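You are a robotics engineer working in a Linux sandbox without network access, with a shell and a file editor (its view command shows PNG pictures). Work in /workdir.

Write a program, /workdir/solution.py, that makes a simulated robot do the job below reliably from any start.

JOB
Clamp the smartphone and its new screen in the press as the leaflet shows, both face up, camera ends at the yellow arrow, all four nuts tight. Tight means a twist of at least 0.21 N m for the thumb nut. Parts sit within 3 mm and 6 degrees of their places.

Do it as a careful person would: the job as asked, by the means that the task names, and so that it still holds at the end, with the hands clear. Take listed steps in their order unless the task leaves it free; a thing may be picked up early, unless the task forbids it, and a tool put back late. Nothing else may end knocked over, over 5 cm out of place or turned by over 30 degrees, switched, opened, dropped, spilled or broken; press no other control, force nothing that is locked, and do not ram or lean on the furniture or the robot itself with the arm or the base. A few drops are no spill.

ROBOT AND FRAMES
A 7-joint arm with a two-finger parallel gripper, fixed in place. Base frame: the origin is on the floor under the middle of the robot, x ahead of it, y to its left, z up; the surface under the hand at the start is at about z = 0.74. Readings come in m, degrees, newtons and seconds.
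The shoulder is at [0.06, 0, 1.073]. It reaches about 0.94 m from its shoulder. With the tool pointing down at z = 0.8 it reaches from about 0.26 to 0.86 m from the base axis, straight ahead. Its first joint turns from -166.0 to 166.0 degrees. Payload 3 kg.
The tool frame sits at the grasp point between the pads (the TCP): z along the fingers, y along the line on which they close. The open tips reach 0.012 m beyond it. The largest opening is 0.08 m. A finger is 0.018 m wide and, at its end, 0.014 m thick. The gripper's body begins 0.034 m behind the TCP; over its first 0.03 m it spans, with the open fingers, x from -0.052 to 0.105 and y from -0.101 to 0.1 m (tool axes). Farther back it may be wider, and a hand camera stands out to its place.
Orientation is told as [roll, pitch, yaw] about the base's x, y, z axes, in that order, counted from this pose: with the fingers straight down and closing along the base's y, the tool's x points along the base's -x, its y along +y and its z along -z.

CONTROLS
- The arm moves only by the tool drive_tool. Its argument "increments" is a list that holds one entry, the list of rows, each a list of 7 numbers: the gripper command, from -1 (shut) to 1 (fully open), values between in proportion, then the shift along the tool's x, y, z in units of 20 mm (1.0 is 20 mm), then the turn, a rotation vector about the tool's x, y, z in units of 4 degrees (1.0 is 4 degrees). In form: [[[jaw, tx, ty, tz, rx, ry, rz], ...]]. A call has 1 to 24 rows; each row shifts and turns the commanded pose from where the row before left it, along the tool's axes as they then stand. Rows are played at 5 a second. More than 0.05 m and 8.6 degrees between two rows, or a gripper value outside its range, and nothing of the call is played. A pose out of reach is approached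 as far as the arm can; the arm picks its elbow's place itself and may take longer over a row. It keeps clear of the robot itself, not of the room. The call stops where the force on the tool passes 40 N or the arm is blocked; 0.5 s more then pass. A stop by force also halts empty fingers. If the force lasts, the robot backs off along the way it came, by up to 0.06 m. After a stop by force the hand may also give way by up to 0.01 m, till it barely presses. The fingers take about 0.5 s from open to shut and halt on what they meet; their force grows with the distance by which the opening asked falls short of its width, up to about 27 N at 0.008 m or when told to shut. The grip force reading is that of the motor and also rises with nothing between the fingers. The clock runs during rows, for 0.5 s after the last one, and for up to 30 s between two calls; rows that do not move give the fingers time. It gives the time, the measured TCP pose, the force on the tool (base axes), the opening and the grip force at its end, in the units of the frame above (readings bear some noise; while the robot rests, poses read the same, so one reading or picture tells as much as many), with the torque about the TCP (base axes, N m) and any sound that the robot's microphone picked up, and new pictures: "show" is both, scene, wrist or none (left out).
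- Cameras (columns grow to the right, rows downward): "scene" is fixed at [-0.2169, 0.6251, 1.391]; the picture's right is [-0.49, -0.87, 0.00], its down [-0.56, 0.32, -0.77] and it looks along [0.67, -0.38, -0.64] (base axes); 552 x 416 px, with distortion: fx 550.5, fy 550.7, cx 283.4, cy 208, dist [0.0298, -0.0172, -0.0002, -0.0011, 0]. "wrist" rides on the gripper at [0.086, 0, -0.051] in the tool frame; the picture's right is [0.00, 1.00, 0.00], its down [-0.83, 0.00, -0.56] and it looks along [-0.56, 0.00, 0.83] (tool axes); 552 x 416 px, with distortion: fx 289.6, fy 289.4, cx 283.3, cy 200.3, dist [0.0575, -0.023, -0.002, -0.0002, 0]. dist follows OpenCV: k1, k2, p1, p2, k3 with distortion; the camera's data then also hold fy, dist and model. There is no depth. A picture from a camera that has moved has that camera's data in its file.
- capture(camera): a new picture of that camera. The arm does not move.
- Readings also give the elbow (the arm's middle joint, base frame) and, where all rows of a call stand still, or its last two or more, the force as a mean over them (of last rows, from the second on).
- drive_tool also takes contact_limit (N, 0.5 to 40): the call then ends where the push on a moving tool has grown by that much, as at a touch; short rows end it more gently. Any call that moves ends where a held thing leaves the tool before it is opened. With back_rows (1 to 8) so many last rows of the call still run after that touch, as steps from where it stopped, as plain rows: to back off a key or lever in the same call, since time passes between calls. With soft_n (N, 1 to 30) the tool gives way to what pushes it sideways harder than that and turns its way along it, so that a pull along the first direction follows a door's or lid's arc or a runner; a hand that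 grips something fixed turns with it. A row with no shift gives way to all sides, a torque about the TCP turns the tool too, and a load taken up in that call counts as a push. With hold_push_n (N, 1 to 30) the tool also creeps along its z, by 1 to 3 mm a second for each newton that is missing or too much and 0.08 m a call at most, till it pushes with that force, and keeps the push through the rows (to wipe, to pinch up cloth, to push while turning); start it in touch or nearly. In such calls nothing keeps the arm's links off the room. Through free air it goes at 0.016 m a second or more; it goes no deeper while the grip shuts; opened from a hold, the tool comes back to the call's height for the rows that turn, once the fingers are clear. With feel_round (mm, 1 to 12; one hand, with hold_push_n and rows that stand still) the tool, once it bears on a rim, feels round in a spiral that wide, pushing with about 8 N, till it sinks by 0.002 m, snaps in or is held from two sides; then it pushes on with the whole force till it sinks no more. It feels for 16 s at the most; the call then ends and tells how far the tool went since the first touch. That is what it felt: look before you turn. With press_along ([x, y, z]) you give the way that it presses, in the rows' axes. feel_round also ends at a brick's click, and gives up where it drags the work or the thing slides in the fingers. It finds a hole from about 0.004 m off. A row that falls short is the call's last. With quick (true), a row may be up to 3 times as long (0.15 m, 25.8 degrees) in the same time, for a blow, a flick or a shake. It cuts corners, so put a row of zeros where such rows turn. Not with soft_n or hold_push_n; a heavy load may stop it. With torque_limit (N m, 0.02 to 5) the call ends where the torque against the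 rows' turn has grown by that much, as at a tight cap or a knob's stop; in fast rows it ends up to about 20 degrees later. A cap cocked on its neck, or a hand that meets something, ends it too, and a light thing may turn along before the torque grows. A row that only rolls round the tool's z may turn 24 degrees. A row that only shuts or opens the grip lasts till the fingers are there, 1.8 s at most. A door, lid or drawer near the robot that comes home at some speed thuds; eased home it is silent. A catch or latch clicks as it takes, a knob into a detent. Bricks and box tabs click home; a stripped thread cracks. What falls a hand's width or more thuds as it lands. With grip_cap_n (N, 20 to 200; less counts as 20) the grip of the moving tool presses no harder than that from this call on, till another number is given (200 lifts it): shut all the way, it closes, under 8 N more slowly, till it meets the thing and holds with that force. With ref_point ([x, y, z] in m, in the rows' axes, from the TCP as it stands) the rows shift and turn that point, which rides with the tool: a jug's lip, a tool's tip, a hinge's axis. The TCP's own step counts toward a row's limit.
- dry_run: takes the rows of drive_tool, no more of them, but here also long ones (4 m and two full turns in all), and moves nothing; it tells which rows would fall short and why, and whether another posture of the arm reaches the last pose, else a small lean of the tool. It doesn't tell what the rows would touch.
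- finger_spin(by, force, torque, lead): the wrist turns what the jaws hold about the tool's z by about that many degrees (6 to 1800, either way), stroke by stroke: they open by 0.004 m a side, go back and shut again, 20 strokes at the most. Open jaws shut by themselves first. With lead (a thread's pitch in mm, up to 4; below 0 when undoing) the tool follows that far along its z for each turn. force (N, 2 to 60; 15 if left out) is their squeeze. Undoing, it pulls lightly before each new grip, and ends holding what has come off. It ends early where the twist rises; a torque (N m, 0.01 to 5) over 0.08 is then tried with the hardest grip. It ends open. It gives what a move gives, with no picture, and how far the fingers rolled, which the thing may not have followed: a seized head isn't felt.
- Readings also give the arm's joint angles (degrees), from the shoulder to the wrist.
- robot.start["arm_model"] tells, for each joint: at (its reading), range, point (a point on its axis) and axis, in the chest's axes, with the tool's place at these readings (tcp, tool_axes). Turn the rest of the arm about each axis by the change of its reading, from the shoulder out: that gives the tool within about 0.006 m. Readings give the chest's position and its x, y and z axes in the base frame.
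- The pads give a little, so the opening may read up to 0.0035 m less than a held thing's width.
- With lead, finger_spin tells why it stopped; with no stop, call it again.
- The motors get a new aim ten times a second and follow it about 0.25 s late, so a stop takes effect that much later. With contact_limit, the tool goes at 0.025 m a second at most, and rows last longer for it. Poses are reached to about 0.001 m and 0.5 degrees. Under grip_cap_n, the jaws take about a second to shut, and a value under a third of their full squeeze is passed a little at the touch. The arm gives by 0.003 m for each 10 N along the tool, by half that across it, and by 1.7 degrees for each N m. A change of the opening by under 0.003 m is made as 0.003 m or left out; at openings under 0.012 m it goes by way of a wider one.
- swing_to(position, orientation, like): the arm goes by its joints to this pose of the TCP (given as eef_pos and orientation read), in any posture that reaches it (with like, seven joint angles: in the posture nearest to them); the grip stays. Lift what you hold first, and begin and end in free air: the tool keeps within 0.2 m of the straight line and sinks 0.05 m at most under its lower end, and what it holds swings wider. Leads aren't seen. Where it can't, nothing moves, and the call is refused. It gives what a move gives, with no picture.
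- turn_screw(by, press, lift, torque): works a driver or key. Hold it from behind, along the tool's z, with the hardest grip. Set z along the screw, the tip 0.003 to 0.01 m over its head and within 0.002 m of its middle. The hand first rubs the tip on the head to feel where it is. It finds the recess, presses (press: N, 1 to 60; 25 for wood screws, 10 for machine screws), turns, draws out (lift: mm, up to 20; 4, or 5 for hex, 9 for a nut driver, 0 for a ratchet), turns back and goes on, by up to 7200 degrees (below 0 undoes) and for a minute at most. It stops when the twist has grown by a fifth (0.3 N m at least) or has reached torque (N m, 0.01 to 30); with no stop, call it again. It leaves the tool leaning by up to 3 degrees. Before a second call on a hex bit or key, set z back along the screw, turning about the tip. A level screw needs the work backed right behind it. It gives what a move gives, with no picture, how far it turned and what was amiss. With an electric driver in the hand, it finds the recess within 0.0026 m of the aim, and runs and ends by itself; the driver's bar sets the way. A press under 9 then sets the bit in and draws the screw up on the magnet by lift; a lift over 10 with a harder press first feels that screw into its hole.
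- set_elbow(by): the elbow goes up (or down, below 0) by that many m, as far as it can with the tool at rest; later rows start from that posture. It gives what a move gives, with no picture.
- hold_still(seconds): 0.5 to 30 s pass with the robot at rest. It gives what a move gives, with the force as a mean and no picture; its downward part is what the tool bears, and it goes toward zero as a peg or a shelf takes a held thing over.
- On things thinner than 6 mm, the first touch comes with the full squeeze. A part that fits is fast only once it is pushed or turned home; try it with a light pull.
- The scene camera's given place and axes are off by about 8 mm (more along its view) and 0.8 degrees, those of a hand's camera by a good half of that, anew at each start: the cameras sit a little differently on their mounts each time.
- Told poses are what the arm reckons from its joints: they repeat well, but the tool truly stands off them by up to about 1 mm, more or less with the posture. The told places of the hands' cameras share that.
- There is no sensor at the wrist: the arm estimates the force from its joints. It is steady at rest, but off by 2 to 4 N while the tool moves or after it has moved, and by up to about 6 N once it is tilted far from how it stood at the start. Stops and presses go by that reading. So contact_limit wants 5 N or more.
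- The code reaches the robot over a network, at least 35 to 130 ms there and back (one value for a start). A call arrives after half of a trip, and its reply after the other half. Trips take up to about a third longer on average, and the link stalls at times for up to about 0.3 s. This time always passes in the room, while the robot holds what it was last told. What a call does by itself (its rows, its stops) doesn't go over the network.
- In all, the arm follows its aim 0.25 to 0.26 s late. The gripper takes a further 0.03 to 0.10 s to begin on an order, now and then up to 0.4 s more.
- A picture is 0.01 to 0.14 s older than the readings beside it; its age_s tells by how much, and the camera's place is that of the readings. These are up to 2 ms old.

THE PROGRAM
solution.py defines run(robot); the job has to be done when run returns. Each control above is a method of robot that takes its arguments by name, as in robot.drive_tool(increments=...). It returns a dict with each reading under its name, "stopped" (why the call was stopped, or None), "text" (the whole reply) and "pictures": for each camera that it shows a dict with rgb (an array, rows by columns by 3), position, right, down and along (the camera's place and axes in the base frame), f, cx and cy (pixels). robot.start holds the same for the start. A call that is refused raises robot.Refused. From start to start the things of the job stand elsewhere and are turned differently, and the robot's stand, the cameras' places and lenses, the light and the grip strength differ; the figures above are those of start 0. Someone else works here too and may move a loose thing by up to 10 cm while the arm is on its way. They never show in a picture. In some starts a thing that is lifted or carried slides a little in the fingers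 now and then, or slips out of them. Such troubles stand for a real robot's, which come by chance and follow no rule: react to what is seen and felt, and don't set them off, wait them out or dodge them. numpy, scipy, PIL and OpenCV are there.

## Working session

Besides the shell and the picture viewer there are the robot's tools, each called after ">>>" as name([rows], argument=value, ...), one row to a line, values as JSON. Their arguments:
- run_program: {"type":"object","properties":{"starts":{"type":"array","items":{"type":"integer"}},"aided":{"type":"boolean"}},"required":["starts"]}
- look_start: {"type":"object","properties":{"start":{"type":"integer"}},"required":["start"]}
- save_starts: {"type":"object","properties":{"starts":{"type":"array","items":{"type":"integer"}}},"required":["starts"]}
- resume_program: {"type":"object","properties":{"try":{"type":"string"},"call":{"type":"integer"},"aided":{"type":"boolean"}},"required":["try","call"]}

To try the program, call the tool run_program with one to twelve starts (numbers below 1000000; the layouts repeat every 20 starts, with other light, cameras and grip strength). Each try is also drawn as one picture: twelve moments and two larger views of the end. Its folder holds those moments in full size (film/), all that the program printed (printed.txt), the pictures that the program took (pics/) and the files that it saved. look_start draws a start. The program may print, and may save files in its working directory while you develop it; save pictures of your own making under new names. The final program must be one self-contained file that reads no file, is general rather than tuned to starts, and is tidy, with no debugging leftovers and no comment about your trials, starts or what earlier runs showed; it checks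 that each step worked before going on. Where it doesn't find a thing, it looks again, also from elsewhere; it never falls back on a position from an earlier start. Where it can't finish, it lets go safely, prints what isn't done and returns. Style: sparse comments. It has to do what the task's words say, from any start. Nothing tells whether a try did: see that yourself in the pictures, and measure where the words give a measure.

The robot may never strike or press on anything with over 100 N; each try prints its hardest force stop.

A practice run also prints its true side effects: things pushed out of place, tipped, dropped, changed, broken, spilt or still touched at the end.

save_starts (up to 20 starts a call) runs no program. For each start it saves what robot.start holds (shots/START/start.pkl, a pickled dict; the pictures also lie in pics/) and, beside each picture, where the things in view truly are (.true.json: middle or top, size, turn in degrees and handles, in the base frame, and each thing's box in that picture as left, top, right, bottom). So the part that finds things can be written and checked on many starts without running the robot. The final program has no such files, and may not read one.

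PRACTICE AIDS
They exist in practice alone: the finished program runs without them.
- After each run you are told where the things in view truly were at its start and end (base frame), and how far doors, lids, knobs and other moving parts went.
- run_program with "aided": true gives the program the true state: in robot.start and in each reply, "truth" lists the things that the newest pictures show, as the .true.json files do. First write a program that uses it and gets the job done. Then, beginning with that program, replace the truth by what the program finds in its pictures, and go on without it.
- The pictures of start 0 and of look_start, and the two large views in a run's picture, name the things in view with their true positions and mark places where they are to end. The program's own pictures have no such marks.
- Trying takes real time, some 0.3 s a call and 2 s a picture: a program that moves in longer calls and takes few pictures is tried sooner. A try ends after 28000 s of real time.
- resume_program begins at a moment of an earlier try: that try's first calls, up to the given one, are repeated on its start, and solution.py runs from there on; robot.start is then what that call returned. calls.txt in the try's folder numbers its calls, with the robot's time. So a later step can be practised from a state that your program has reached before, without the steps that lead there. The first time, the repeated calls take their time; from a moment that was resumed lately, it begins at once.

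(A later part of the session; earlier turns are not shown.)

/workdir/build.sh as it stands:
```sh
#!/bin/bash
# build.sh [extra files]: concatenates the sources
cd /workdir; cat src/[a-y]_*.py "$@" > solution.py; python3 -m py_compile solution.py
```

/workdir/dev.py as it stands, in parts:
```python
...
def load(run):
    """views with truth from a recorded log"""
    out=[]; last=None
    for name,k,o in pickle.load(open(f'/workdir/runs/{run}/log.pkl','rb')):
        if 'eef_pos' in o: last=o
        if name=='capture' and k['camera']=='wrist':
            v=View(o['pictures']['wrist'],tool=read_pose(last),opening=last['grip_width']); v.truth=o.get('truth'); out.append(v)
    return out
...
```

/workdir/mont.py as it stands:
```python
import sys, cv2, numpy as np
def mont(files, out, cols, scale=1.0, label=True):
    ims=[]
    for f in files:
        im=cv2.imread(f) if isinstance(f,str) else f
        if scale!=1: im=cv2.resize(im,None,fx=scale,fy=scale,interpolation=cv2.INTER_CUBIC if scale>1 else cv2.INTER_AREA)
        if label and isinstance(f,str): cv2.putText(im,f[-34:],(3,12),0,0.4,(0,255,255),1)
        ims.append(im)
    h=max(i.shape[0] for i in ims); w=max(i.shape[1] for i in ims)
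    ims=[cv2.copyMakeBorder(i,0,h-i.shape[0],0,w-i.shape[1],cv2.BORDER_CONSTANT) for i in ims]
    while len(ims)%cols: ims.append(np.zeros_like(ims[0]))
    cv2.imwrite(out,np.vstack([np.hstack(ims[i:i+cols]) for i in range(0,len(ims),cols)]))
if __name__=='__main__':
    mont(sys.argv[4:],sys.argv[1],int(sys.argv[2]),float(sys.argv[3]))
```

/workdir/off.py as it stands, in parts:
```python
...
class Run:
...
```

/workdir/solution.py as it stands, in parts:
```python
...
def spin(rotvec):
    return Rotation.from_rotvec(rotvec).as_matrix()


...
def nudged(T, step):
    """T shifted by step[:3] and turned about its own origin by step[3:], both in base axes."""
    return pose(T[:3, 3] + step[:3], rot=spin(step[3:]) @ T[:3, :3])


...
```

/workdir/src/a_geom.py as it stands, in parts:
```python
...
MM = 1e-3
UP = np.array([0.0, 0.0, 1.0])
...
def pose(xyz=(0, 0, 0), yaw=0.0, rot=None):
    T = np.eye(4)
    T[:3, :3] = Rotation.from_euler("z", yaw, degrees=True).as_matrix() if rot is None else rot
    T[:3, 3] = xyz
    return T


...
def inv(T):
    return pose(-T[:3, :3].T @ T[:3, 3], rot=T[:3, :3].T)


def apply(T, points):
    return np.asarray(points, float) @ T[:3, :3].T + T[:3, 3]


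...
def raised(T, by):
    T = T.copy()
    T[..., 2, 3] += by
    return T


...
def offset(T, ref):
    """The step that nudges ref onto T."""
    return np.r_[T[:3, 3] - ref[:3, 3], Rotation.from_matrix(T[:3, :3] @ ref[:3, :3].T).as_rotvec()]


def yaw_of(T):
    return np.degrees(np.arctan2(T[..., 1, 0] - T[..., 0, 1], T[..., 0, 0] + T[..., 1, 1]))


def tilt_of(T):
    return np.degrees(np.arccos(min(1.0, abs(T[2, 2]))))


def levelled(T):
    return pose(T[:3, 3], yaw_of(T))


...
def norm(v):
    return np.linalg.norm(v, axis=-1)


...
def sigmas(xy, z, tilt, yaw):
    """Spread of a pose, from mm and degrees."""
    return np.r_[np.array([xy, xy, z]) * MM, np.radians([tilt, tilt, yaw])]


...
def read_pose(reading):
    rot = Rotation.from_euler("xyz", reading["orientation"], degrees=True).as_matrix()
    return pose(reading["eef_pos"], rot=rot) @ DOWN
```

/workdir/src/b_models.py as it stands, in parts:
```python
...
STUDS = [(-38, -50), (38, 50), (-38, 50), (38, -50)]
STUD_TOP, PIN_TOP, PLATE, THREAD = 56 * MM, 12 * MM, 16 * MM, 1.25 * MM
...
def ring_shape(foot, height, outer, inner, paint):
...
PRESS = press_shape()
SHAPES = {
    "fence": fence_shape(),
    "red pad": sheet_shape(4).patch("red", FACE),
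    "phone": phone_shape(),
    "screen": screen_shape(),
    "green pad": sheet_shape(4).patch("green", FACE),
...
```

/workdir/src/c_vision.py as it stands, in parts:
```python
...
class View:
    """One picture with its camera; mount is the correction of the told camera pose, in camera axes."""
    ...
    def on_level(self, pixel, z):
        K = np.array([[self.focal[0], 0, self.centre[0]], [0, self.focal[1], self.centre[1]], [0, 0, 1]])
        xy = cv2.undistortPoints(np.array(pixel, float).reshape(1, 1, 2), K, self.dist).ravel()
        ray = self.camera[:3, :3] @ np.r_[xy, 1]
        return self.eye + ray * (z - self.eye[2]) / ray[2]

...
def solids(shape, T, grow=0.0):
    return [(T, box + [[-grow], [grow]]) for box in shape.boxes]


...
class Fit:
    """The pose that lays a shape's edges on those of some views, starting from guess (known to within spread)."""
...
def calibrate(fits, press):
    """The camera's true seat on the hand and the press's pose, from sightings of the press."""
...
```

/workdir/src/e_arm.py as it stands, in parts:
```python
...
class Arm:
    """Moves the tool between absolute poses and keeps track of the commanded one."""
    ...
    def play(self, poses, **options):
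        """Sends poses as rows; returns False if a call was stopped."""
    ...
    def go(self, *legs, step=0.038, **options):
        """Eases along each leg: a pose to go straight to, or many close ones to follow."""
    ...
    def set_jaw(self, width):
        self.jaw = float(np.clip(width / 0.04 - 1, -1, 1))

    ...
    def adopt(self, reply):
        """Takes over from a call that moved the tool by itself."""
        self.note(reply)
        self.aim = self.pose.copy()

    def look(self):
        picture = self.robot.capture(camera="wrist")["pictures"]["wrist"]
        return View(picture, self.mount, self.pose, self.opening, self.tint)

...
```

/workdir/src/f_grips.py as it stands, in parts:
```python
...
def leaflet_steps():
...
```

```bash
cd /workdir && cat dev.py | head -30; grep -n "STUD_TOP\|^PLATE\|STUDS" src/b_models.py | head; sed -n '/^def ring_shape/,/^def /p' src/b_models.py; sed -n '/^def sigmas/,/^def /p' src/a_geom.py
cat > t61.py <<'E'
from dev import *
import json
R='runs/054_start170/pics/'
def pic(i):
    p=json.load(open(R+f'{i:03d}_wrist.json')); p['rgb']=cv2.imread(R+f'{i:03d}_wrist.png')[...,::-1]; return p
# told mount from call 304 geometry is unknown; take the nominal one of a logged run of the same robot
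v=View(pic(340)); 
L,F=pickle.load(open('runs/053_start166/log.pkl','rb'))
s=L[0][2]; told_mount=inv(read_pose(s))@View(dict(s['pictures']['wrist'],rgb=np.zeros((4,4,3)))).told
print(told_mount.round(4))
def view(i,mount=np.eye(4),op=.08,tint=1.):
    p=pic(i); t=View(p).told; return View(p,mount,t@inv(told_mount),op,tint)
P=pose([.5175,.426,.756],-45)
fits=[Fit(PRESS,P,[view(i)],sigmas(6,6,1,1),reach=12) for i in (6,8,11,13,16,19)]
print(fits)
mount,P=calibrate([f for f in fits if f.good],P); print(offset(mount,np.eye(4))*1e3,P[:3,3],yaw_of(P))
W=SHAPES['washer']
vs=[view(i,mount,.04) for i in (327,329)]
g=pose(vs[1].on_level([288,198],.746)-[0,0,.002])
f=Fit(W,g,vs,sigmas(4,4,3,2),reach=9); print('two views',f, 'terrain', P[2,3]-PLATE+.004)
for name,T in (('tri',levelled(f.pose)),('snap',raised(levelled(f.pose),P[2,3]-PLATE+.004-f.pose[2,3]))):
    v=view(337,mount,.0168); held=inv(v.tool)@T; print(name,'prior',held[:3,3]*1e3)
    f1=Fit(W,v.tool@held,[v],sigmas(2,.7,1.5,2),reach=9); held=inv(v.tool)@f1.pose; print(f1,held[:3,3]*1e3)
    v=view(340,mount,.0168)
    f2=Fit(W,v.tool@held,[v],sigmas(2,.7,1.5,2),reach=9); held=inv(v.tool)@f2.pose; print(f2,held[:3,3]*1e3)
    f3=Fit(W,v.tool@held,[v],sigmas(5,5,5,2),reach=5); print('free',f3,(inv(v.tool)@f3.pose)[:3,3]*1e3)
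    seats=leaflet_steps()[:12]
    bl=[b for s in seats for b in solids(s.shape,P@s.pose,MM)]+solids(W,f2.pose,MM)
    pf=Fit(PRESS,P,[v],sigmas(.7,.5,.1,.2),bl); print(pf,offset(pf.pose,P)*1e3, apply(pf.pose,[.038,-.05,0]))
E
python3 t61.py
```

```text
import sys,os,glob,pickle,json
_src=''.join(open(f).read() for f in sorted(glob.glob('/workdir/src/[a-y]_*.py')))
exec(compile(_src,'SRC','exec'))
from mont import mont
np.set_printoptions(precision=3,suppress=True,linewidth=170)
def load(run):
    """views with truth from a recorded log"""
    out=[]; last=None
    for name,k,o in pickle.load(open(f'/workdir/runs/{run}/log.pkl','rb')):
        if 'eef_pos' in o: last=o
        if name=='capture' and k['camera']=='wrist':
            v=View(o['pictures']['wrist'],tool=read_pose(last),opening=last['grip_width']); v.truth=o.get('truth'); out.append(v)
    return out
def bgr(v,s=1):
    im=np.clip(v.rgb[...,::-1],0,255).astype(np.uint8)
    return cv2.resize(im,None,fx=s,fy=s,interpolation=cv2.INTER_CUBIC) if s!=1 else im.copy()
78:STUDS = [(-38, -50), (38, 50), (-38, 50), (38, -50)]
79:STUD_TOP, PIN_TOP, PLATE, THREAD = 56 * MM, 12 * MM, 16 * MM, 1.25 * MM
81:PLATE_COLOUR = np.array([0.96, 1, 1.03])
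89:    for x, y in STUDS:
def ring_shape(foot, height, outer, inner, paint):
    s = Shape(height, circle(0, 0, outer), 0).edge(circle(0, 0, outer, 32), height, 9)
    s.edge(circle(0, 0, inner, 16), height, 9, -1).drum(outer, foot, height)
    if height > 3:
        s.edge(circle(0, 0, outer, 20), foot, 9, kind="foot")
    s.patches[paint] = np.c_[circle(0, 0, (outer + inner) / 2), np.full(16, height)] * MM
    return s


def overturned_nut_shape():
def sigmas(xy, z, tilt, yaw):
    """Spread of a pose, from mm and degrees."""
    return np.r_[np.array([xy, xy, z]) * MM, np.radians([tilt, tilt, yaw])]


DOWN = pose(rot=np.diag([-1.0, 1.0, -1.0]))


def tool_pose(xyz, yaw, pitch=0.0, roll=0.0):
[[ 0.001 -0.826 -0.564  0.087]
 [ 1.     0.001  0.001  0.001]
 [-0.    -0.564  0.826 -0.051]
 [ 0.     0.     0.     1.   ]]
[<[508.3 424.3 752.3] yaw -45.1 tilt 0.7 sup 0.89 shown 0.99 paint 1.00>, <[510.2 424.5 752.4] yaw -45.1 tilt 1.0 sup 0.92 shown 0.98 paint 1.00>, <[515.7 429.9 751.5] yaw -45.0 tilt 0.7 sup 0.93 shown 0.89 paint 1.00>, <[513.4 426.8 751.1] yaw -45.0 tilt 0.8 sup 0.91 shown 0.98 paint 1.00>, <[515.9 421.9 751.7] yaw -45.0 tilt 0.6 sup 0.92 shown 0.86 paint 1.00>, <[517.4 420.6 752.8] yaw -45.1 tilt 0.5 sup 0.93 shown 0.97 paint 1.00>]
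[ -1.909   2.189  -2.264 -10.223  -5.45   -2.956] [0.517 0.426 0.756] -45.017208528181335
two views <[374.  515.8 743.5] yaw -0.0 tilt 0.4 sup 0.98 shown 1.00 paint 1.00> terrain 0.7437417798167928
tri prior [-3.143  0.449 12.357]
<[373.4 516.7 744. ] yaw 0.0 tilt 0.5 sup 0.98 shown 0.75 paint 1.00> [-4.242  0.505 11.86 ]
<[508.9 362.8 827.3] yaw -29.6 tilt 0.9 sup 0.78 shown 0.75 paint 1.00> [-4.068  0.528 11.713]
free <[508.9 361.  828.5] yaw -29.6 tilt 1.9 sup 0.79 shown 0.75 paint 1.00> [-2.324  0.523 10.509]
<[517.2 425.4 756.2] yaw -45.0 tilt 0.1 sup 0.76 shown 0.51 paint 1.00> [ 0.447 -0.35   0.506  1.173  2.085 -0.365] [0.509 0.363 0.756]
snap prior [-3.143  0.448 12.164]
<[373.5 516.6 744.2] yaw 0.0 tilt 0.5 sup 0.98 shown 0.75 paint 1.00> [-4.07   0.502 11.739]
<[508.9 362.6 827.4] yaw -29.6 tilt 0.9 sup 0.78 shown 0.75 paint 1.00> [-3.911  0.528 11.603]
free <[508.9 361.  828.6] yaw -29.6 tilt 1.9 sup 0.80 shown 0.75 paint 1.00> [-2.266  0.516 10.467]
<[517.2 425.4 756.2] yaw -45.0 tilt 0.1 sup 0.76 shown 0.51 paint 1.00> [ 0.447 -0.35   0.506  1.173  2.085 -0.365] [0.509 0.363 0.756]
```

```bash
cd /workdir && cat > t62.py <<'E'
from off import *
import re
W=SHAPES['washer']; out=[]
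for fn in sorted(glob.glob('runs/0[45]*/dev.txt')):
    run=fn.split('/')[1]
    txt=open(fn).read().split('\n')
    if not any(' cal ' in l for l in txt) or not any('== washer' in l for l in txt): continue
    try: R=Run(run)
    except Exception as e: print(run,e); continue
    sets={int(l.split()[0]):float(l.split()[2]) for l in txt if ' set ' in l and 'again' not in l}
    for i,f in enumerate(R.F):
        if f[1]=='press' and R.F[i-1][2] in('washer','nut'):
            h=R.F[i-1]; c=h[4][0][0]
            nxt=min((k for k in sets if k>c),default=None)
            if nxt is None or nxt>c+12: continue
            v=R.view(c); v.camera=h[4][0][1]; v.eye=v.camera[:3,3]
            prev=[g for g in R.F[:i-1] if g[1]=='held' and g[0]<h[0]][-1]; look=[g for g in R.F[:i-1] if g[1]=='look'][-1]
            v0=R.view(prev[4][0][0]); v0.camera=prev[4][0][1]; v0.eye=v0.camera[:3,3]
            felt=[j for j in range(nxt+1,nxt+2) if 'feel_round' in R.L[j][1]]
            out.append(dict(run=run,kind=h[2],c=c,gap=sets[nxt],v=v,v0=v0,used=h[3],first=prev[3],look=look[3],press=f[3],P=R.press,truth=v.truth,set=read_pose(R.L[nxt][2]),felt=felt and read_pose(R.L[felt[0]][2])))
            for x in (v,v0): x.rgb=x.rgb.astype(np.float16)
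pickle.dump(out,open('/tmp/held.pkl','wb')); print(len(out))
E
time python3 t62.py; ls -la /tmp/held.pkl
```

```text
344
-rw-r--r-- 1 agent agent 950465500 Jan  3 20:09 /tmp/held.pkl
real	0m19.694s
user	0m17.053s
sys	0m2.555s
```

```bash
cd /workdir && cat > t63.py <<'E'
from off import *
D=pickle.load(open('/tmp/held.pkl','rb')); rows=[]
for d in D:
    S=SHAPES[d['kind']]; v=d['v']; v0=d['v0']; v.rgb=np.float32(v.rgb); v0.rgb=np.float32(v0.rgb)
    t=lambda T,v=v:(inv(v.tool)@T@[0,0,S.face,1])[:3]*1e3
    free=Fit(S,d['used'],[v],sigmas(5,5,1.5,2),reach=4); free0=Fit(S,d['first'],[v0],sigmas(5,5,1.5,2),reach=4)
    tr=np.full(3,np.nan)
    if d['truth']:
        c=[x for x in d['truth'] if d['kind'] in x['name'] and norm(np.array(x['centre'])-d['used'][:3,3])<.015]
        if c: tr=apply(inv(v.tool),np.array(c[0]['centre'])+UP*S.height/2)*1e3
    mv=(inv(d['set'])@d['felt'])[:2,3]*1e3 if len(d['felt']) else [np.nan]*2
    pr=v.tool[:3,:3].T@offset(d['press'],d['P'])[:3]*1e3
    rows.append(dict(run=d['run'],kind=d['kind'],c=d['c'],gap=d['gap'],used=t(d['used']),free=t(free.pose),first=t(d['first'],v0),free0=t(free0.pose,v0),look=t(d['look'],v0),tr=tr,mv=np.array(mv),pr=pr,sup=free.support))
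    v.rgb=v0.rgb=None
pickle.dump(rows,open('/tmp/rows.pkl','wb'))
E
python3 t63.py; cat > t64.py <<'E'
import pickle,numpy as np
np.set_printoptions(precision=2,suppress=True,linewidth=190)
rows=pickle.load(open('/tmp/rows.pkl','rb'))
for kind in ('washer','nut'):
    R=[r for r in rows if r['kind']==kind]; A=lambda k:np.array([r[k] for r in R])
    ok=np.abs(A('used')-A('first')).max(1)<1.5
    print(kind,len(R),ok.sum(),np.isfinite(A('tr')[:,0]).sum())
    for k in ('used','free','first','free0','look'):
        e=(A(k)-A('tr'))[ok]; f=(A(k)-A('used'))[ok]; print(' ',k,'-truth',np.nanmean(e,0),np.nanstd(e,0),' -used',f.mean(0),f.std(0))
    print('  press',A('pr').mean(0),A('pr').std(0))
    for r in R:
        if r['gap']>0.016: print('   ',r['run'],r['c'],r['gap'],'free-used',(r['free']-r['used'])[0].round(2),'look-used',(r['look']-r['used']),'tr-used',r['tr']-r['used'],'moved',r['mv'],'press',r['pr'])
E
python3 t64.py
```

```text
washer 172 169 140
  used -truth [ 0.16 -0.05 -0.37] [0.83 0.58 0.77]  -used [0. 0. 0.] [0. 0. 0.]
  free -truth [ 0.65 -0.06 -0.69] [0.77 0.58 0.78]  -used [ 0.48 -0.   -0.32] [0.44 0.02 0.29]
  first -truth [-0.04 -0.08 -0.26] [0.87 0.61 0.79]  -used [-0.16 -0.02  0.11] [0.34 0.22 0.18]
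  free0 -truth [ 0.09 -0.08 -0.34] [0.69 0.61 0.77]  -used [-0.07 -0.02  0.05] [0.55 0.22 0.34]
  look -truth [ 0.36 -0.13 -0.1 ] [0.73 0.68 0.89]  -used [ 0.23 -0.07  0.25] [0.38 0.39 0.34]
  press [ 0.15 -0.03 -0.05] [0.26 0.26 0.28]
    047_start127 239 0.021 free-used 0.0 look-used [ 0.12 -0.4  -0.23] tr-used [-1.24 -0.29 -0.63] moved [ 0.95 -0.11] press [0.05 0.12 0.15]
    047_start129 276 0.0218 free-used -0.53 look-used [ 0.09 -0.01 -0.59] tr-used [-3.41 -0.27  1.97] moved [2.14 0.04] press [ 0.28 -0.08 -0.37]
    047_start133 210 0.0207 free-used 0.24 look-used [-0.29 -0.54  0.23] tr-used [-1.    0.28  1.03] moved [1.45 1.52] press [ 0.11 -0.15  0.33]
    048_start139 297 0.0178 free-used -0.65 look-used [ 0.07  0.54 -0.58] tr-used [-1.11 -0.01  1.54] moved [ 1.6  -0.56] press [ 0.07 -0.38  0.24]
    052_start151 307 0.0204 free-used 1.67 look-used [0.65 0.37 0.7 ] tr-used [0.15 1.1  0.55] moved [-1.47  0.27] press [ 0.39 -0.09 -0.33]
    052_start155 270 0.0215 free-used -0.01 look-used [-0.4  -0.08 -0.03] tr-used [-0.3  -0.25  1.26] moved [0.56 0.55] press [ 0.2   0.09 -0.18]
    052_start155 309 0.022 free-used 0.5 look-used [-0.56 -0.55 -0.1 ] tr-used [-1.56 -0.46  1.52] moved [2.17 0.09] press [ 0.16  0.3  -0.43]
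    052_start160 278 0.0187 free-used 0.13 look-used [-1.01  0.23 -0.18] tr-used [-1.69 -0.45  0.94] moved [ 2.18 -0.76] press [0.38 0.23 0.19]
    053_start153 219 0.0181 free-used -0.09 look-used [-0.18 -0.24 -0.33] tr-used [nan nan nan] moved [1.   0.28] press [0.13 0.23 0.03]
nut 172 169 104
  used -truth [-0.81 -0.05  0.18] [0.54 0.52 0.7 ]  -used [0. 0. 0.] [0. 0. 0.]
  free -truth [-1.06 -0.05  0.34] [0.59 0.51 0.71]  -used [-0.25  0.    0.15] [0.22 0.02 0.14]
  first -truth [-0.46 -0.05 -0.11] [0.56 0.56 0.73]  -used [ 0.36 -0.01 -0.3 ] [0.37 0.25 0.22]
  free0 -truth [-0.44 -0.05 -0.12] [0.56 0.56 0.73]  -used [ 0.36 -0.01 -0.3 ] [0.38 0.25 0.24]
  look -truth [-0.05 -0.04 -0.14] [0.68 0.75 0.89]  -used [ 0.81 -0.07 -0.34] [0.51 0.61 0.53]
  press [ 0.11  0.03 -0.04] [0.32 0.25 0.32]
    047_start127 364 0.0186 free-used 0.06 look-used [ 1.1  -0.13 -0.26] tr-used [nan nan nan] moved [2.32 0.05] press [-0.45  0.18 -0.37]
    047_start129 410 0.018 free-used -0.31 look-used [ 1.12  0.52 -0.39] tr-used [ 0.31 -0.63 -0.63] moved [-1.87  0.61] press [ 0.07 -0.37 -0.35]
    047_start134 341 0.0189 free-used -2.02 look-used [-1.89  0.39 -1.43] tr-used [-1.47  1.87  0.05] moved [ 1.23 -0.52] press [ 0.07 -0.07  0.03]
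    047_start134 369 0.0182 free-used -0.1 look-used [ 1.1   0.47 -0.41] tr-used [nan nan nan] moved [0.92 0.56] press [ 0.6  -0.06 -0.7 ]
    048_start135 383 0.0184 free-used -0.43 look-used [ 1.42  0.49 -0.31] tr-used [ 0.9   0.16 -0.82] moved [1.14 0.19] press [ 0.75 -0.57 -0.6 ]
    048_start135 407 0.0172 free-used -0.56 look-used [ 1.62  0.27 -0.99] tr-used [nan nan nan] moved [ 2.84 -0.26] press [-0.08  0.03 -0.21]
    048_start136 348 0.0181 free-used -2.26 look-used [-1.27 -0.48 -2.  ] tr-used [-0.8  -0.39  1.11] moved [ 0.28 -0.02] press [ 0.23 -0.01  0.28]
    051_start145 367 0.0182 free-used -0.72 look-used [ 1.05  0.16 -0.54] tr-used [ 1.17  0.26 -0.1 ] moved [-0.63 -1.45] press [ 0.75  0.25 -0.59]
    052_start151 395 0.0179 free-used 0.02 look-used [ 1.01 -3.23  0.61] tr-used [nan nan nan] moved [-2.63 -0.42] press [ 0.41  0.15 -0.54]
    053_start163 440 0.0188 free-used -0.11 look-used [ 1.14 -0.39 -0.56] tr-used [nan nan nan] moved [0.05 0.97] press [ 0.73  0.25 -0.33]
    053_start166 395 0.0161 free-used -1.19 look-used [-0.53 -1.18 -0.62] tr-used [nan nan nan] moved [-1.2   0.79] press [ 0.12 -0.52  0.42]
    053_start167 372 0.018 free-used -0.45 look-used [ 1.99  0.89 -1.46] tr-used [nan nan nan] moved [2.27 0.34] press [ 0.46  0.43 -0.78]
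    053_start168 374 0.0187 free-used -0.18 look-used [ 1.68 -0.78  0.05] tr-used [nan nan nan] moved [ 1.74 -0.53] press [-0.45  0.17 -0.27]
```

```bash
cd /workdir && cat > t65.py <<'E'
from off import *
D=pickle.load(open('/tmp/held.pkl','rb')); rows=pickle.load(open('/tmp/rows.pkl','rb'))
cache={}
for d,r in zip(D,rows):
    if d['run'] not in cache:
        L,F=pickle.load(open(f"runs/{d['run']}/log.pkl",'rb'))
        studs=apply(d['P'],np.c_[np.array(STUDS)*MM,np.full(4,.045)]); got={}
        for n,k,o in L:
            for t in o.get('truth') or []:
                if 'nut' in t['name']:
                    j=norm(studs-t['centre']).argmin()
                    if norm((studs[j]-t['centre'])[:2])<.002 and t['centre'][2]<.809: got[j]=np.array(t['centre'])-studs[j]
        cache={d['run']:(L,np.mean(list(got.values()),0)*[1,1,0] if len(got)>2 else None)}
    L,off=cache[d['run']]
    r['rel']=np.full(3,np.nan); r['at']=np.full(3,np.nan)
    if off is None: continue
    Rt=d['v'].tool[:3,:3]
    studs=np.c_[np.array(STUDS)*MM,np.full(4,.056)]; j=norm(apply(d['P'],studs)-d['used'][:3,3]).argmin()
    true=apply(d['P'],studs[j])+off
    r['perr']=Rt.T@(apply(d['press'],studs[j])-true)*1e3; r['perr0']=Rt.T@(-off)*1e3
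    r['rel']=r['used']-r['tr']-r['perr']
    k=next(i for i in range(d['c'],len(L)) if 'contact_limit' in L[i][1])-1
    c=[t for t in L[k][2].get('truth') or [] if d['kind'] in t['name'] and norm(t['centre']-true)<.016 and t['centre'][2]>.81]
    if c: r['at']=Rt.T@(c[0]['centre']-true)*1e3
pickle.dump(rows,open('/tmp/rows.pkl','wb'))
for kind in ('washer','nut'):
    R=[r for r in rows if r['kind']==kind and np.isfinite(r['rel'][0]) and np.abs(r['used']-r['first']).max()<1.5]; A=lambda k:np.array([r[k] for r in R])
    print(kind,len(R),'rel',A('rel').mean(0),A('rel').std(0),'at',np.nanmean(A('at'),0),np.nanstd(A('at'),0))
    for p in ('perr','perr0'):
        for k in ('used','free','first','free0','look'):
            e=A(k)-A('tr')-A(p); print('  ',p,k,e.mean(0)[:2],e.std(0)[:2])
    X=np.c_[np.ones(len(R)),(A('free')-A('used'))[:,0],(A('free0')-A('used'))[:,0],(A('look')-A('used'))[:,0],(A('perr')-A('perr0'))[:,0]]
    b=np.linalg.lstsq(X,-A('rel')[:,0],rcond=None)[0]; print(' fit',b,(X@b+A('rel')[:,0]).std())
    for r in R:
        if r['gap']>.016: print('    hit',r['rel'][:2],r['at'][:2],r['mv'])
    print('   largest that went on',sorted(round(r['rel'][0],1) for r in R if r['gap']<.016)[:6],sorted(round(r['rel'][0],1) for r in R if r['gap']<.016)[-6:])
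E
python3 t65.py 2>&1 | sed 's/np.float64//g'
```

```text
washer 129 rel [-0.131  0.094 -0.316] [0.732 0.382 0.67 ] at [ 0.182 -0.157 -3.664] [0.817 0.459 0.74 ]
   perr used [-0.131  0.094] [0.732 0.382]
   perr free [0.379 0.092] [0.657 0.383]
   perr first [-0.322  0.057] [0.791 0.448]
   perr free0 [-0.194  0.056] [0.69  0.446]
   perr look [0.088 0.001] [0.607 0.556]
   perr0 used [-0.013  0.054] [0.74  0.358]
   perr0 free [0.496 0.052] [0.662 0.356]
   perr0 first [-0.205  0.017] [0.768 0.423]
   perr0 free0 [-0.077  0.016] [0.645 0.421]
   perr0 look [ 0.205 -0.038] [0.602 0.535]
 fit [-0.299  0.397  0.377  0.75   0.749] 0.5180658908680218
    hit [ 1.315 -0.194] [-1.071  0.526] [ 0.948 -0.107]
    hit [2.228 0.261] [-1.928 -0.14 ] [2.141 0.042]
    hit [ 0.758 -0.098] [-0.646 -0.458] [1.455 1.523]
    hit [1.267 0.252] [-2.374  0.108] [ 1.603 -0.561]
    hit [-1.323  0.154] [ 1.472 -0.239] [-1.466  0.274]
    hit [-0.121  0.331] [-1.243  0.201] [0.556 0.552]
    hit [1.123 0.138] [-1.722 -0.311] [2.167 0.086]
    hit [ 1.915 -0.12 ] [-1.943  0.114] [ 2.18 -0.76]
   largest that went on [(-2.0), (-2.0), (-1.5), (-1.5), (-1.3), (-1.2)] [(1.0), (1.0), (1.1), (1.1), (1.1), (1.3)]
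nut 98 rel [-1.064  0.014  0.225] [0.55  0.38  0.637] at [  1.111  -0.019 -10.243] [0.945 0.533 0.759]
   perr used [-1.064  0.014] [0.55 0.38]
   perr free [-1.319  0.014] [0.611 0.38 ]
   perr first [-0.7    0.027] [0.535 0.448]
   perr free0 [-0.691  0.027] [0.557 0.448]
   perr look [-0.282  0.03 ] [0.628 0.669]
   perr0 used [-0.917  0.037] [0.483 0.34 ]
   perr0 free [-1.172  0.036] [0.527 0.341]
   perr0 first [-0.552  0.049] [0.495 0.392]
   perr0 free0 [-0.543  0.049] [0.517 0.392]
   perr0 look [-0.134  0.052] [0.577 0.628]
 fit [0.695 0.008 0.215 0.211 0.854] 0.4562677681069785
    hit [-1.275  0.557] [ 2.884 -0.927] [-1.873  0.605]
    hit [-2.4    0.402] [-0.598  0.021] [1.139 0.19 ]
    hit [-1.815 -0.825] [1.355 1.423] [-0.628 -1.454]
   largest that went on [(-2.3), (-2.3), (-1.9), (-1.9), (-1.8), (-1.8)] [(-0.2), (-0.1), (-0.1), (0.1), (0.2), (0.4)]
```

```bash
cd /workdir && cat > t66.py <<'E'
from off import *
D=pickle.load(open('/tmp/held.pkl','rb')); rows=pickle.load(open('/tmp/rows.pkl','rb'))
variants={'washer':[(9.15,4.25),(9.2,4.25),(9.25,4.25)],'nut':[(14.1,4.05),(14.0,4.05),(13.9,4.05)]}
pri=[(2,.7),(1,1),(.7,1),(.5,1),(.5,2),(.3,1)]
E={}
for d,r in zip(D,rows):
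    if not np.isfinite(r['rel'][0]): d.clear(); continue
    v=d['v']; v0=d['v0']; v.rgb=np.float32(v.rgb); v0.rgb=np.float32(v0.rgb)
    for o,i in variants[d['kind']]:
        S=ring_shape(0,2,o,i,'pale') if d['kind']=='washer' else ring_shape(4.7,14,o,i,'gold')
        for xy,z in pri:
            T=levelled(d['look']) if tilt_of(d['look'])<4 else d['look']
            f=Fit(S,T,[v0],sigmas(xy,z,1.5,2),reach=9); f=Fit(S,v.tool@inv(v0.tool)@f.pose,[v],sigmas(xy,z,1.5,2),reach=9)
            e=(inv(v.tool)@f.pose@[0,0,S.face,1])[:3]*1e3-r['tr']-r['perr0']
            E.setdefault((d['kind'],o,xy,z),[]).append([*e,f.support,np.abs(r['used']-r['first']).max()])
    d.clear()
for k,e in E.items():
    e=np.array(e); ok=e[:,4]<1.5; print(k,e[ok,:3].mean(0),e[ok,:3].std(0),e[ok,0].min().round(1),e[ok,0].max().round(1),e[ok,3].mean().round(3),'slid',e[~ok][:,[0,3]].round(1).tolist())
E
time python3 t66.py
```

```text
('washer', 9.15, 2, 0.7) [-0.061  0.054 -0.333] [0.736 0.358 0.77 ] -1.8 2.4 0.827 slid [[-1.4, 0.4], [-0.5, 0.7], [0.7, 0.6]]
('washer', 9.15, 1, 1) [ 0.108  0.054 -0.446] [0.605 0.357 0.723] -1.5 2.2 0.828 slid [[-1.7, 0.4], [-0.5, 0.7], [0.8, 0.6]]
('washer', 9.15, 0.7, 1) [ 0.131  0.053 -0.463] [0.601 0.357 0.712] -1.4 2.3 0.828 slid [[-1.7, 0.4], [-0.5, 0.7], [0.7, 0.6]]
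('washer', 9.15, 0.5, 1) [ 0.15   0.052 -0.476] [0.6   0.357 0.706] -1.3 2.4 0.828 slid [[-1.7, 0.4], [-0.4, 0.7], [0.6, 0.6]]
('washer', 9.15, 0.5, 2) [ 0.189  0.052 -0.502] [0.579 0.357 0.702] -1.3 2.3 0.828 slid [[-1.7, 0.4], [-0.4, 0.7], [0.6, 0.6]]
('washer', 9.15, 0.3, 1) [ 0.168  0.049 -0.489] [0.604 0.358 0.703] -1.3 2.4 0.828 slid [[-1.6, 0.4], [-0.4, 0.7], [0.5, 0.6]]
('washer', 9.2, 2, 0.7) [-0.151  0.055 -0.28 ] [0.737 0.357 0.769] -1.9 2.3 0.825 slid [[-3.2, 0.8], [-0.5, 0.7], [0.6, 0.6]]
('washer', 9.2, 1, 1) [ 0.033  0.054 -0.402] [0.608 0.357 0.722] -1.6 2.2 0.827 slid [[-1.4, 0.4], [-0.5, 0.7], [0.7, 0.6]]
('washer', 9.2, 0.7, 1) [ 0.078  0.054 -0.434] [0.601 0.356 0.712] -1.4 2.3 0.826 slid [[-1.7, 0.8], [-0.5, 0.7], [0.6, 0.6]]
('washer', 9.2, 0.5, 1) [ 0.115  0.052 -0.459] [0.601 0.357 0.706] -1.3 2.4 0.826 slid [[-1.6, 0.8], [-0.5, 0.7], [0.5, 0.6]]
('washer', 9.2, 0.5, 2) [ 0.152  0.053 -0.484] [0.58  0.356 0.702] -1.3 2.3 0.827 slid [[-1.4, 0.8], [-0.5, 0.7], [0.5, 0.6]]
('washer', 9.2, 0.3, 1) [ 0.149  0.05  -0.483] [0.604 0.358 0.702] -1.3 2.4 0.826 slid [[-1.5, 0.4], [-0.5, 0.7], [0.4, 0.6]]
('washer', 9.25, 2, 0.7) [-0.234  0.057 -0.231] [0.74  0.357 0.768] -1.9 2.3 0.822 slid [[-3.3, 0.8], [-0.6, 0.7], [0.4, 0.6]]
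('washer', 9.25, 1, 1) [-0.037  0.056 -0.363] [0.612 0.356 0.723] -1.6 2.1 0.824 slid [[-2.0, 0.8], [-0.6, 0.7], [0.5, 0.6]]
('washer', 9.25, 0.7, 1) [ 0.032  0.056 -0.41 ] [0.605 0.356 0.712] -1.5 2.3 0.824 slid [[-1.8, 0.8], [-0.5, 0.7], [0.5, 0.6]]
('washer', 9.25, 0.5, 1) [ 0.083  0.054 -0.445] [0.604 0.356 0.707] -1.4 2.3 0.824 slid [[-1.7, 0.8], [-0.5, 0.7], [0.5, 0.6]]
('washer', 9.25, 0.5, 2) [ 0.119  0.054 -0.468] [0.583 0.356 0.703] -1.3 2.3 0.824 slid [[-1.4, 0.8], [-0.5, 0.7], [0.4, 0.6]]
('washer', 9.25, 0.3, 1) [ 0.132  0.05  -0.477] [0.605 0.357 0.702] -1.3 2.4 0.824 slid [[-1.6, 0.8], [-0.5, 0.7], [0.4, 0.6]]
('nut', 14.1, 2, 0.7) [-0.876  0.037  0.16 ] [0.493 0.34  0.705] -1.9 0.4 0.884 slid [[0.9, 0.9]]
('nut', 14.1, 1, 1) [-0.79   0.038  0.109] [0.468 0.34  0.699] -1.8 0.4 0.885 slid [[-0.8, 0.9]]
('nut', 14.1, 0.7, 1) [-0.637  0.041  0.018] [0.484 0.338 0.708] -1.8 0.6 0.888 slid [[-0.8, 0.9]]
('nut', 14.1, 0.5, 1) [-0.49   0.042 -0.07 ] [0.513 0.338 0.72 ] -1.8 0.8 0.889 slid [[-0.8, 0.9]]
('nut', 14.1, 0.5, 2) [-0.502  0.042 -0.063] [0.506 0.338 0.717] -1.8 0.8 0.889 slid [[-1.0, 0.9]]
('nut', 14.1, 0.3, 1) [-0.332  0.044 -0.165] [0.561 0.338 0.739] -1.9 1.3 0.89 slid [[-0.7, 0.9]]
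('nut', 14.0, 2, 0.7) [-0.513  0.035 -0.05 ] [0.497 0.34  0.7  ] -1.5 0.8 0.887 slid [[1.2, 0.9]]
('nut', 14.0, 1, 1) [-0.462  0.036 -0.079] [0.473 0.339 0.697] -1.4 0.8 0.888 slid [[-0.5, 0.9]]
('nut', 14.0, 0.7, 1) [-0.363  0.038 -0.138] [0.478 0.338 0.704] -1.5 0.9 0.89 slid [[-0.5, 0.9]]
('nut', 14.0, 0.5, 1) [-0.283  0.039 -0.186] [0.504 0.337 0.715] -1.6 1.1 0.891 slid [[-0.6, 0.9]]
('nut', 14.0, 0.5, 2) [-0.287  0.039 -0.184] [0.498 0.338 0.713] -1.5 1.1 0.891 slid [[-0.8, 0.9]]
('nut', 14.0, 0.3, 1) [-0.199  0.041 -0.236] [0.55  0.338 0.734] -1.7 1.4 0.89 slid [[-0.7, 0.9]]
('nut', 13.9, 2, 0.7) [-0.162  0.034 -0.254] [0.516 0.339 0.707] -1.5 1.2 0.888 slid [[1.4, 0.9]]
('nut', 13.9, 1, 1) [-0.126  0.035 -0.274] [0.48  0.339 0.704] -1.1 1.2 0.888 slid [[-0.2, 0.9]]
('nut', 13.9, 0.7, 1) [-0.085  0.034 -0.298] [0.479 0.339 0.709] -1.1 1.3 0.889 slid [[-0.4, 0.9]]
('nut', 13.9, 0.5, 1) [-0.06   0.036 -0.312] [0.494 0.338 0.714] -1.3 1.3 0.89 slid [[-0.4, 0.9]]
('nut', 13.9, 0.5, 2) [-0.058  0.036 -0.313] [0.489 0.339 0.711] -1.3 1.3 0.89 slid [[-0.6, 0.9]]
('nut', 13.9, 0.3, 1) [-0.055  0.038 -0.314] [0.544 0.338 0.732] -1.6 1.6 0.888 slid [[-0.5, 0.9]]
real	1m19.303s
user	1m18.798s
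sys	0m0.397s
```

```bash
cd /workdir && cat > t67.py <<'E'
from off import *
rows=pickle.load(open('/tmp/rows.pkl','rb')); cache={}; n=0
for r in rows:
    if r['kind']!='washer': continue
    if r['run'] not in cache: cache={r['run']:pickle.load(open(f"runs/{r['run']}/log.pkl",'rb'))[0]}
    L=cache[r['run']]; k=next(i for i in range(r['c'],len(L)) if 'contact_limit' in L[i][1]); z0=L[k-1][2]['eef_pos'][2]-.024; f0=L[k-1][2]['wrist_force'][2]
    s=[]
    while 'contact_limit' in L[k][1] or 'feel_round' in L[k][1]:
        o=L[k][2]; s.append(f"{'F' if 'feel_round' in L[k][1] else ''}{(o['eef_pos'][2]-z0)*1e3:.1f}{'*' if o['stopped'] else ''}({o['wrist_force'][2]-f0:.0f}N)"); k+=1
    if len(s)>2 or float(s[0].split('(')[0].rstrip('*'))>6: print(r['run'],r['c'],*s,'grip',L[k-1][2]['grasp_force'])
    else: n+=1
print(n)
E
python3 t67.py
```

```text
047_start127 216 22.4*(-1N) 6.3(-1N) grip 34.8
047_start127 239 21.8*(0N) 21.5*(-0N) F3.6*(2N) 4.1(2N) grip 36.1
047_start127 284 21.7*(-1N) 6.3(1N) F2.8*(1N) 3.9(0N) grip 34.8
047_start129 276 22.1*(1N) 21.9*(0N) F2.4*(3N) 3.0(1N) grip 41.2
047_start130 306 6.5(2N) grip 37.7
047_start131 340 21.7*(0N) 5.4(3N) F1.3*(3N) 3.2(2N) grip 34.9
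047_start132 271 11.6*(-1N) 9.2*(-2N) 9.1(-0N) F3.8(9N) 4.3*(2N) grip 40.7
047_start133 210 21.2*(0N) 20.9*(-0N) F1.7(6N) 2.8*(1N) grip 36.6
047_start133 230 20.2*(1N) 3.5(1N) grip 37.2
047_start133 253 7.4(0N) grip 36.7
047_start134 244 7.6(0N) grip 31.8
048_start138 417 20.9*(0N) 4.4(-0N) grip 33.9
048_start138 436 6.2(0N) grip 34.1
048_start139 297 19.5*(0N) 18.3*(1N) 18.2*(2N) F1.4*(3N) 3.2(1N) grip 22.3
048_start139 396 9.8(1N) grip 24.0
048_start140 290 6.3(-0N) grip 42.7
048_start144 251 20.8*(1N) 4.5(-1N) grip 36.0
048_start144 290 21.3*(-0N) 17.0*(-0N) 8.4*(1N) 4.6(4N) grip 37.0
051_start142 311 6.7(1N) grip 43.9
051_start142 331 6.3*(0N) grip 42.7
051_start147 260 21.3*(-0N) 4.0(-0N) grip 41.7
051_start149 339 7.6(-0N) grip 38.8
051_start158 259 6.9(1N) grip 23.3
052_start151 307 20.5*(0N) 20.4*(1N) F2.3*(3N) 2.9(-0N) grip 39.8
052_start155 270 20.7*(1N) 20.6*(2N) F0.5*(4N) 2.8(2N) grip 38.6
052_start155 309 21.4*(1N) 21.3*(1N) F1.8*(1N) 3.6(-2N) grip 39.2
052_start156 366 6.5(1N) grip 23.6
052_start159 292 16.8*(-1N) 14.3*(-1N) 11.3*(-1N) 11.3(1N) F2.8*(1N) 4.7(-0N) grip 45.0
052_start159 315 20.3*(0N) 18.5*(-0N) 12.8*(-2N) 10.9*(-4N) F2.8*(-0N) 4.4(-2N) grip 44.5
052_start160 278 19.8*(1N) 18.7*(3N) 18.3*(3N) F1.0*(5N) 2.9(2N) grip 31.2
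052_start161 209 6.2(-0N) grip 27.0
052_start161 255 6.2(2N) grip 28.2
053_start153 219 19.6*(0N) 18.1*(0N) 18.0*(1N) F17.5*(-1N) 5.3(0N) grip 20.9
053_start163 326 20.2*(-1N) 5.7(-1N) grip 33.6
138
```

```bash
cd /workdir && cat > x_t1.py <<'E'


def dev_main(robot):
    arm = Arm(robot); arm.set_jaw(0.018 - 0.0045)
    def tell(s):
        t = [t for t in robot.capture(camera="wrist")["truth"] if "washer" in t["name"] and norm(t["centre"] - arm.pose[:3, 3]) < 0.04]
        print(s, arm.pose[:3, 3] * 1e3, arm.opening, (arm.stopped or "")[:50], [(x["centre"], x["tilt"]) for x in t])
    z = arm.pose[2, 3] - 0.024
    arm.go(raised(arm.aim, -0.023), step=0.004, contact_limit=7); tell("touch")
    arm.play([arm.aim] * 5, hold_push_n=10, feel_round=3, press_along=(-arm.pose[2, :3]).tolist()); arm.adopt(arm.reply); tell("felt")
E
./build.sh x_dev.py x_t1.py
```

```text
(no output)
```

>>> resume_program(try="054_start170", call=304, aided=true)

```text
start 170: the program ran to its end; ended at 477 s after 5 calls; force stops 0; side effects: sp washer2 is still touched; picture: runs/057_start170/film.png
truly, at the start (base frame, m): end fence middle [0.31, 0.337, 0.75], turned 126.0 degrees; end fence middle [0.514, 0.209, 0.75], turned -46.0 degrees; red silicone pad middle [0.422, 0.628, 0.753], turned -50.0 degrees; open smartphone middle [0.355, 0.57, 0.754], turned -50.0 degrees; new screen middle [0.287, 0.512, 0.752], turned -50.0 degrees; green foam pad middle [0.737, 0.269, 0.753], turned -46.0 degrees; pressure block middle [0.673, 0.207, 0.755], turned -46.0 degrees; clamp bar middle [0.379, 0.266, 0.745], turned 70.0 degrees; clamp bar middle [0.426, 0.353, 0.745], turned 48.0 degrees; washer middle [0.184, 0.507, 0.752], turned -50.0 degrees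; washer middle [0.211, 0.475, 0.752], turned -50.0 degrees; washer middle [0.238, 0.443, 0.752], turned -50.0 degrees; washer middle [0.266, 0.411, 0.752], turned -50.0 degrees; thumb nut middle [0.594, 0.289, 0.747], turned -34.0 degrees; thumb nut middle [0.623, 0.113, 0.751], turned -46.0 degrees; thumb nut middle [0.471, 0.143, 0.747], turned 86.0 degrees
truly, at the end (base frame, m): end fence middle [0.471, 0.473, 0.766], turned 135.0 degrees; end fence middle [0.565, 0.379, 0.766], turned -45.0 degrees; red silicone pad middle [0.517, 0.426, 0.758], turned -45.0 degrees; open smartphone middle [0.517, 0.425, 0.763], turned -45.0 degrees; new screen middle [0.518, 0.427, 0.768], turned -45.0 degrees; green foam pad middle [0.518, 0.426, 0.771], turned -45.0 degrees; pressure block middle [0.517, 0.426, 0.777], turned -45.0 degrees; clamp bar middle [0.545, 0.398, 0.786], turned -45.0 degrees; clamp bar middle [0.491, 0.453, 0.786], turned -45.0 degrees; washer middle [0.455, 0.418, 0.792], turned -79.0 degrees; washer middle [0.58, 0.434, 0.792], turned -80.0 degrees; washer middle [0.514, 0.363, 0.811], turned -86.0 degrees; washer middle [0.526, 0.488, 0.792], turned -79.0 degrees; thumb nut middle [0.594, 0.289, 0.747], turned -34.0 degrees; thumb nut middle [0.623, 0.113, 0.751], turned -46.0 degrees; thumb nut middle [0.471, 0.143, 0.747], turned 86.0 degrees
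touch [508.4 359.  820.5] 0.0163 stopped in row 5: the force on the tool changed by [([0.509, 0.362, 0.811], 34)]
felt [508.5 363.5 815.8] 0.011 stopped in row 5: the held thing left the tool; th [([0.514, 0.363, 0.811], 88)]
troubles: []
calls 6 real 11 robot 476.5
```

```bash
cd /workdir && cp final_v1.py solution.py && ls runs/057_start170/pics && cat > t68.py <<'E'
from dev import *
L,F=pickle.load(open('runs/057_start170/log.pkl','rb'))
caps=[i for i,(n,k,o) in enumerate(L) if n=='capture']
files=sorted(glob.glob('runs/057_start170/pics/*_wrist.png'))[-len(caps):]
mount=nudged(np.eye(4),np.array([-1.909,2.189,-2.264,-10.223,-5.45,-2.956])*1e-3)
W=SHAPES['washer']; ims=[]
for i,f in zip(caps,files):
    last=[o for n,k,o in L[:i] if 'eef_pos' in o][-1]
    v=View(dict(L[i][2]['pictures']['wrist'],rgb=cv2.imread(f)[...,::-1]),mount,read_pose(last),last['grip_width'])
    if i==caps[0]:
        held=inv(v.tool)@Fit(W,pose(apply(v.tool,[-.004,.0005,.0117])),[v],sigmas(2,.7,1.5,2),reach=9).pose; print(held[:3,3])
    for a in (-.9,-.6,-.3,0,.3,.6,.9):
        g=pose(held[:3,3],rot=spin([0,a,0])@held[:3,:3])
        ft=Fit(W,v.tool@g,[v],sigmas(2,2,8,5),reach=9); print(i,a,ft,np.degrees(offset(inv(v.tool)@ft.pose,held)[4]).round())
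    ims.append(np.clip(cv2.resize(cv2.imread(f)[240:360,230:350],(420,420),interpolation=cv2.INTER_CUBIC)*1.5,0,255).astype(np.uint8))
cv2.imwrite('m170c.png',np.hstack(ims))
E
python3 t68.py
```

```text
345_wrist.json
345_wrist.png
347_wrist.json
347_wrist.png
349_wrist.json
349_wrist.png
[-0.004  0.     0.012]
1 -0.9 <[508.4 362.9 815.9] yaw 1.2 tilt 50.2 sup 0.33 shown 0.71 paint 0.73> -51.0
1 -0.6 <[508.8 362.3 815.9] yaw 1.3 tilt 23.1 sup 0.40 shown 0.75 paint 1.00> -22.0
1 -0.3 <[508.9 362.  815.6] yaw 0.3 tilt 8.7 sup 0.46 shown 0.75 paint 1.00> -9.0
1 0 <[508.7 362.2 816.5] yaw 0.0 tilt 1.0 sup 0.73 shown 0.71 paint 1.00> 0.0
1 0.3 <[508.7 361.9 816.7] yaw -0.4 tilt 1.3 sup 0.73 shown 0.71 paint 1.00> 1.0
1 0.6 <[508.8 362.9 816. ] yaw -0.8 tilt 34.8 sup 0.00 shown 0.00 paint 1.00> 34.0
1 0.9 <[508.8 362.9 816. ] yaw -1.2 tilt 52.0 sup 0.00 shown 0.00 paint 1.00> 52.0
3 -0.9 <[508.5 364.4 808.9] yaw 0.9 tilt 36.6 sup 0.82 shown 0.73 paint 0.62> -37.0
3 -0.6 <[508.5 363.5 809.5] yaw 0.6 tilt 34.0 sup 0.81 shown 0.73 paint 0.62> -34.0
3 -0.3 <[508.5 362.6 810.1] yaw 0.3 tilt 32.0 sup 0.81 shown 0.73 paint 0.56> -32.0
3 0 <[509.  362.9 809.1] yaw -0.1 tilt 9.2 sup 0.42 shown 0.71 paint 0.40> 8.0
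3 0.3 <[508.1 363.2 808.6] yaw -0.4 tilt 17.2 sup 0.37 shown 0.71 paint 0.33> 17.0
3 0.6 <[508.2 362.9 808.9] yaw -0.8 tilt 34.9 sup 0.00 shown 0.00 paint 0.33> 34.0
3 0.9 <[508.2 362.9 808.9] yaw -1.2 tilt 52.1 sup 0.00 shown 0.00 paint 0.47> 52.0
5 -0.9 <[507.9 367.3 803. ] yaw 1.3 tilt 53.2 sup 0.49 shown 0.50 paint 0.62> -53.0
5 -0.6 <[507.9 366.3 803. ] yaw 0.7 tilt 37.5 sup 0.52 shown 0.50 paint 0.62> -38.0
5 -0.3 <[507.8 366.9 803.1] yaw 0.1 tilt 11.2 sup 0.50 shown 0.50 paint 0.75> -9.0
5 0 <[507.9 367.2 803.4] yaw -0.2 tilt 2.8 sup 0.49 shown 0.50 paint 0.88> -3.0
5 0.3 <[508.1 367.6 804.3] yaw -0.8 tilt 24.3 sup 0.50 shown 0.50 paint 0.62> 23.0
5 0.6 <[508.4 367.5 804.3] yaw -1.2 tilt 34.6 sup 0.00 shown 0.00 paint 0.50> 34.0
5 0.9 <[508.4 367.5 804.3] yaw -1.7 tilt 51.8 sup 0.00 shown 0.00 paint 0.75> 52.0
```

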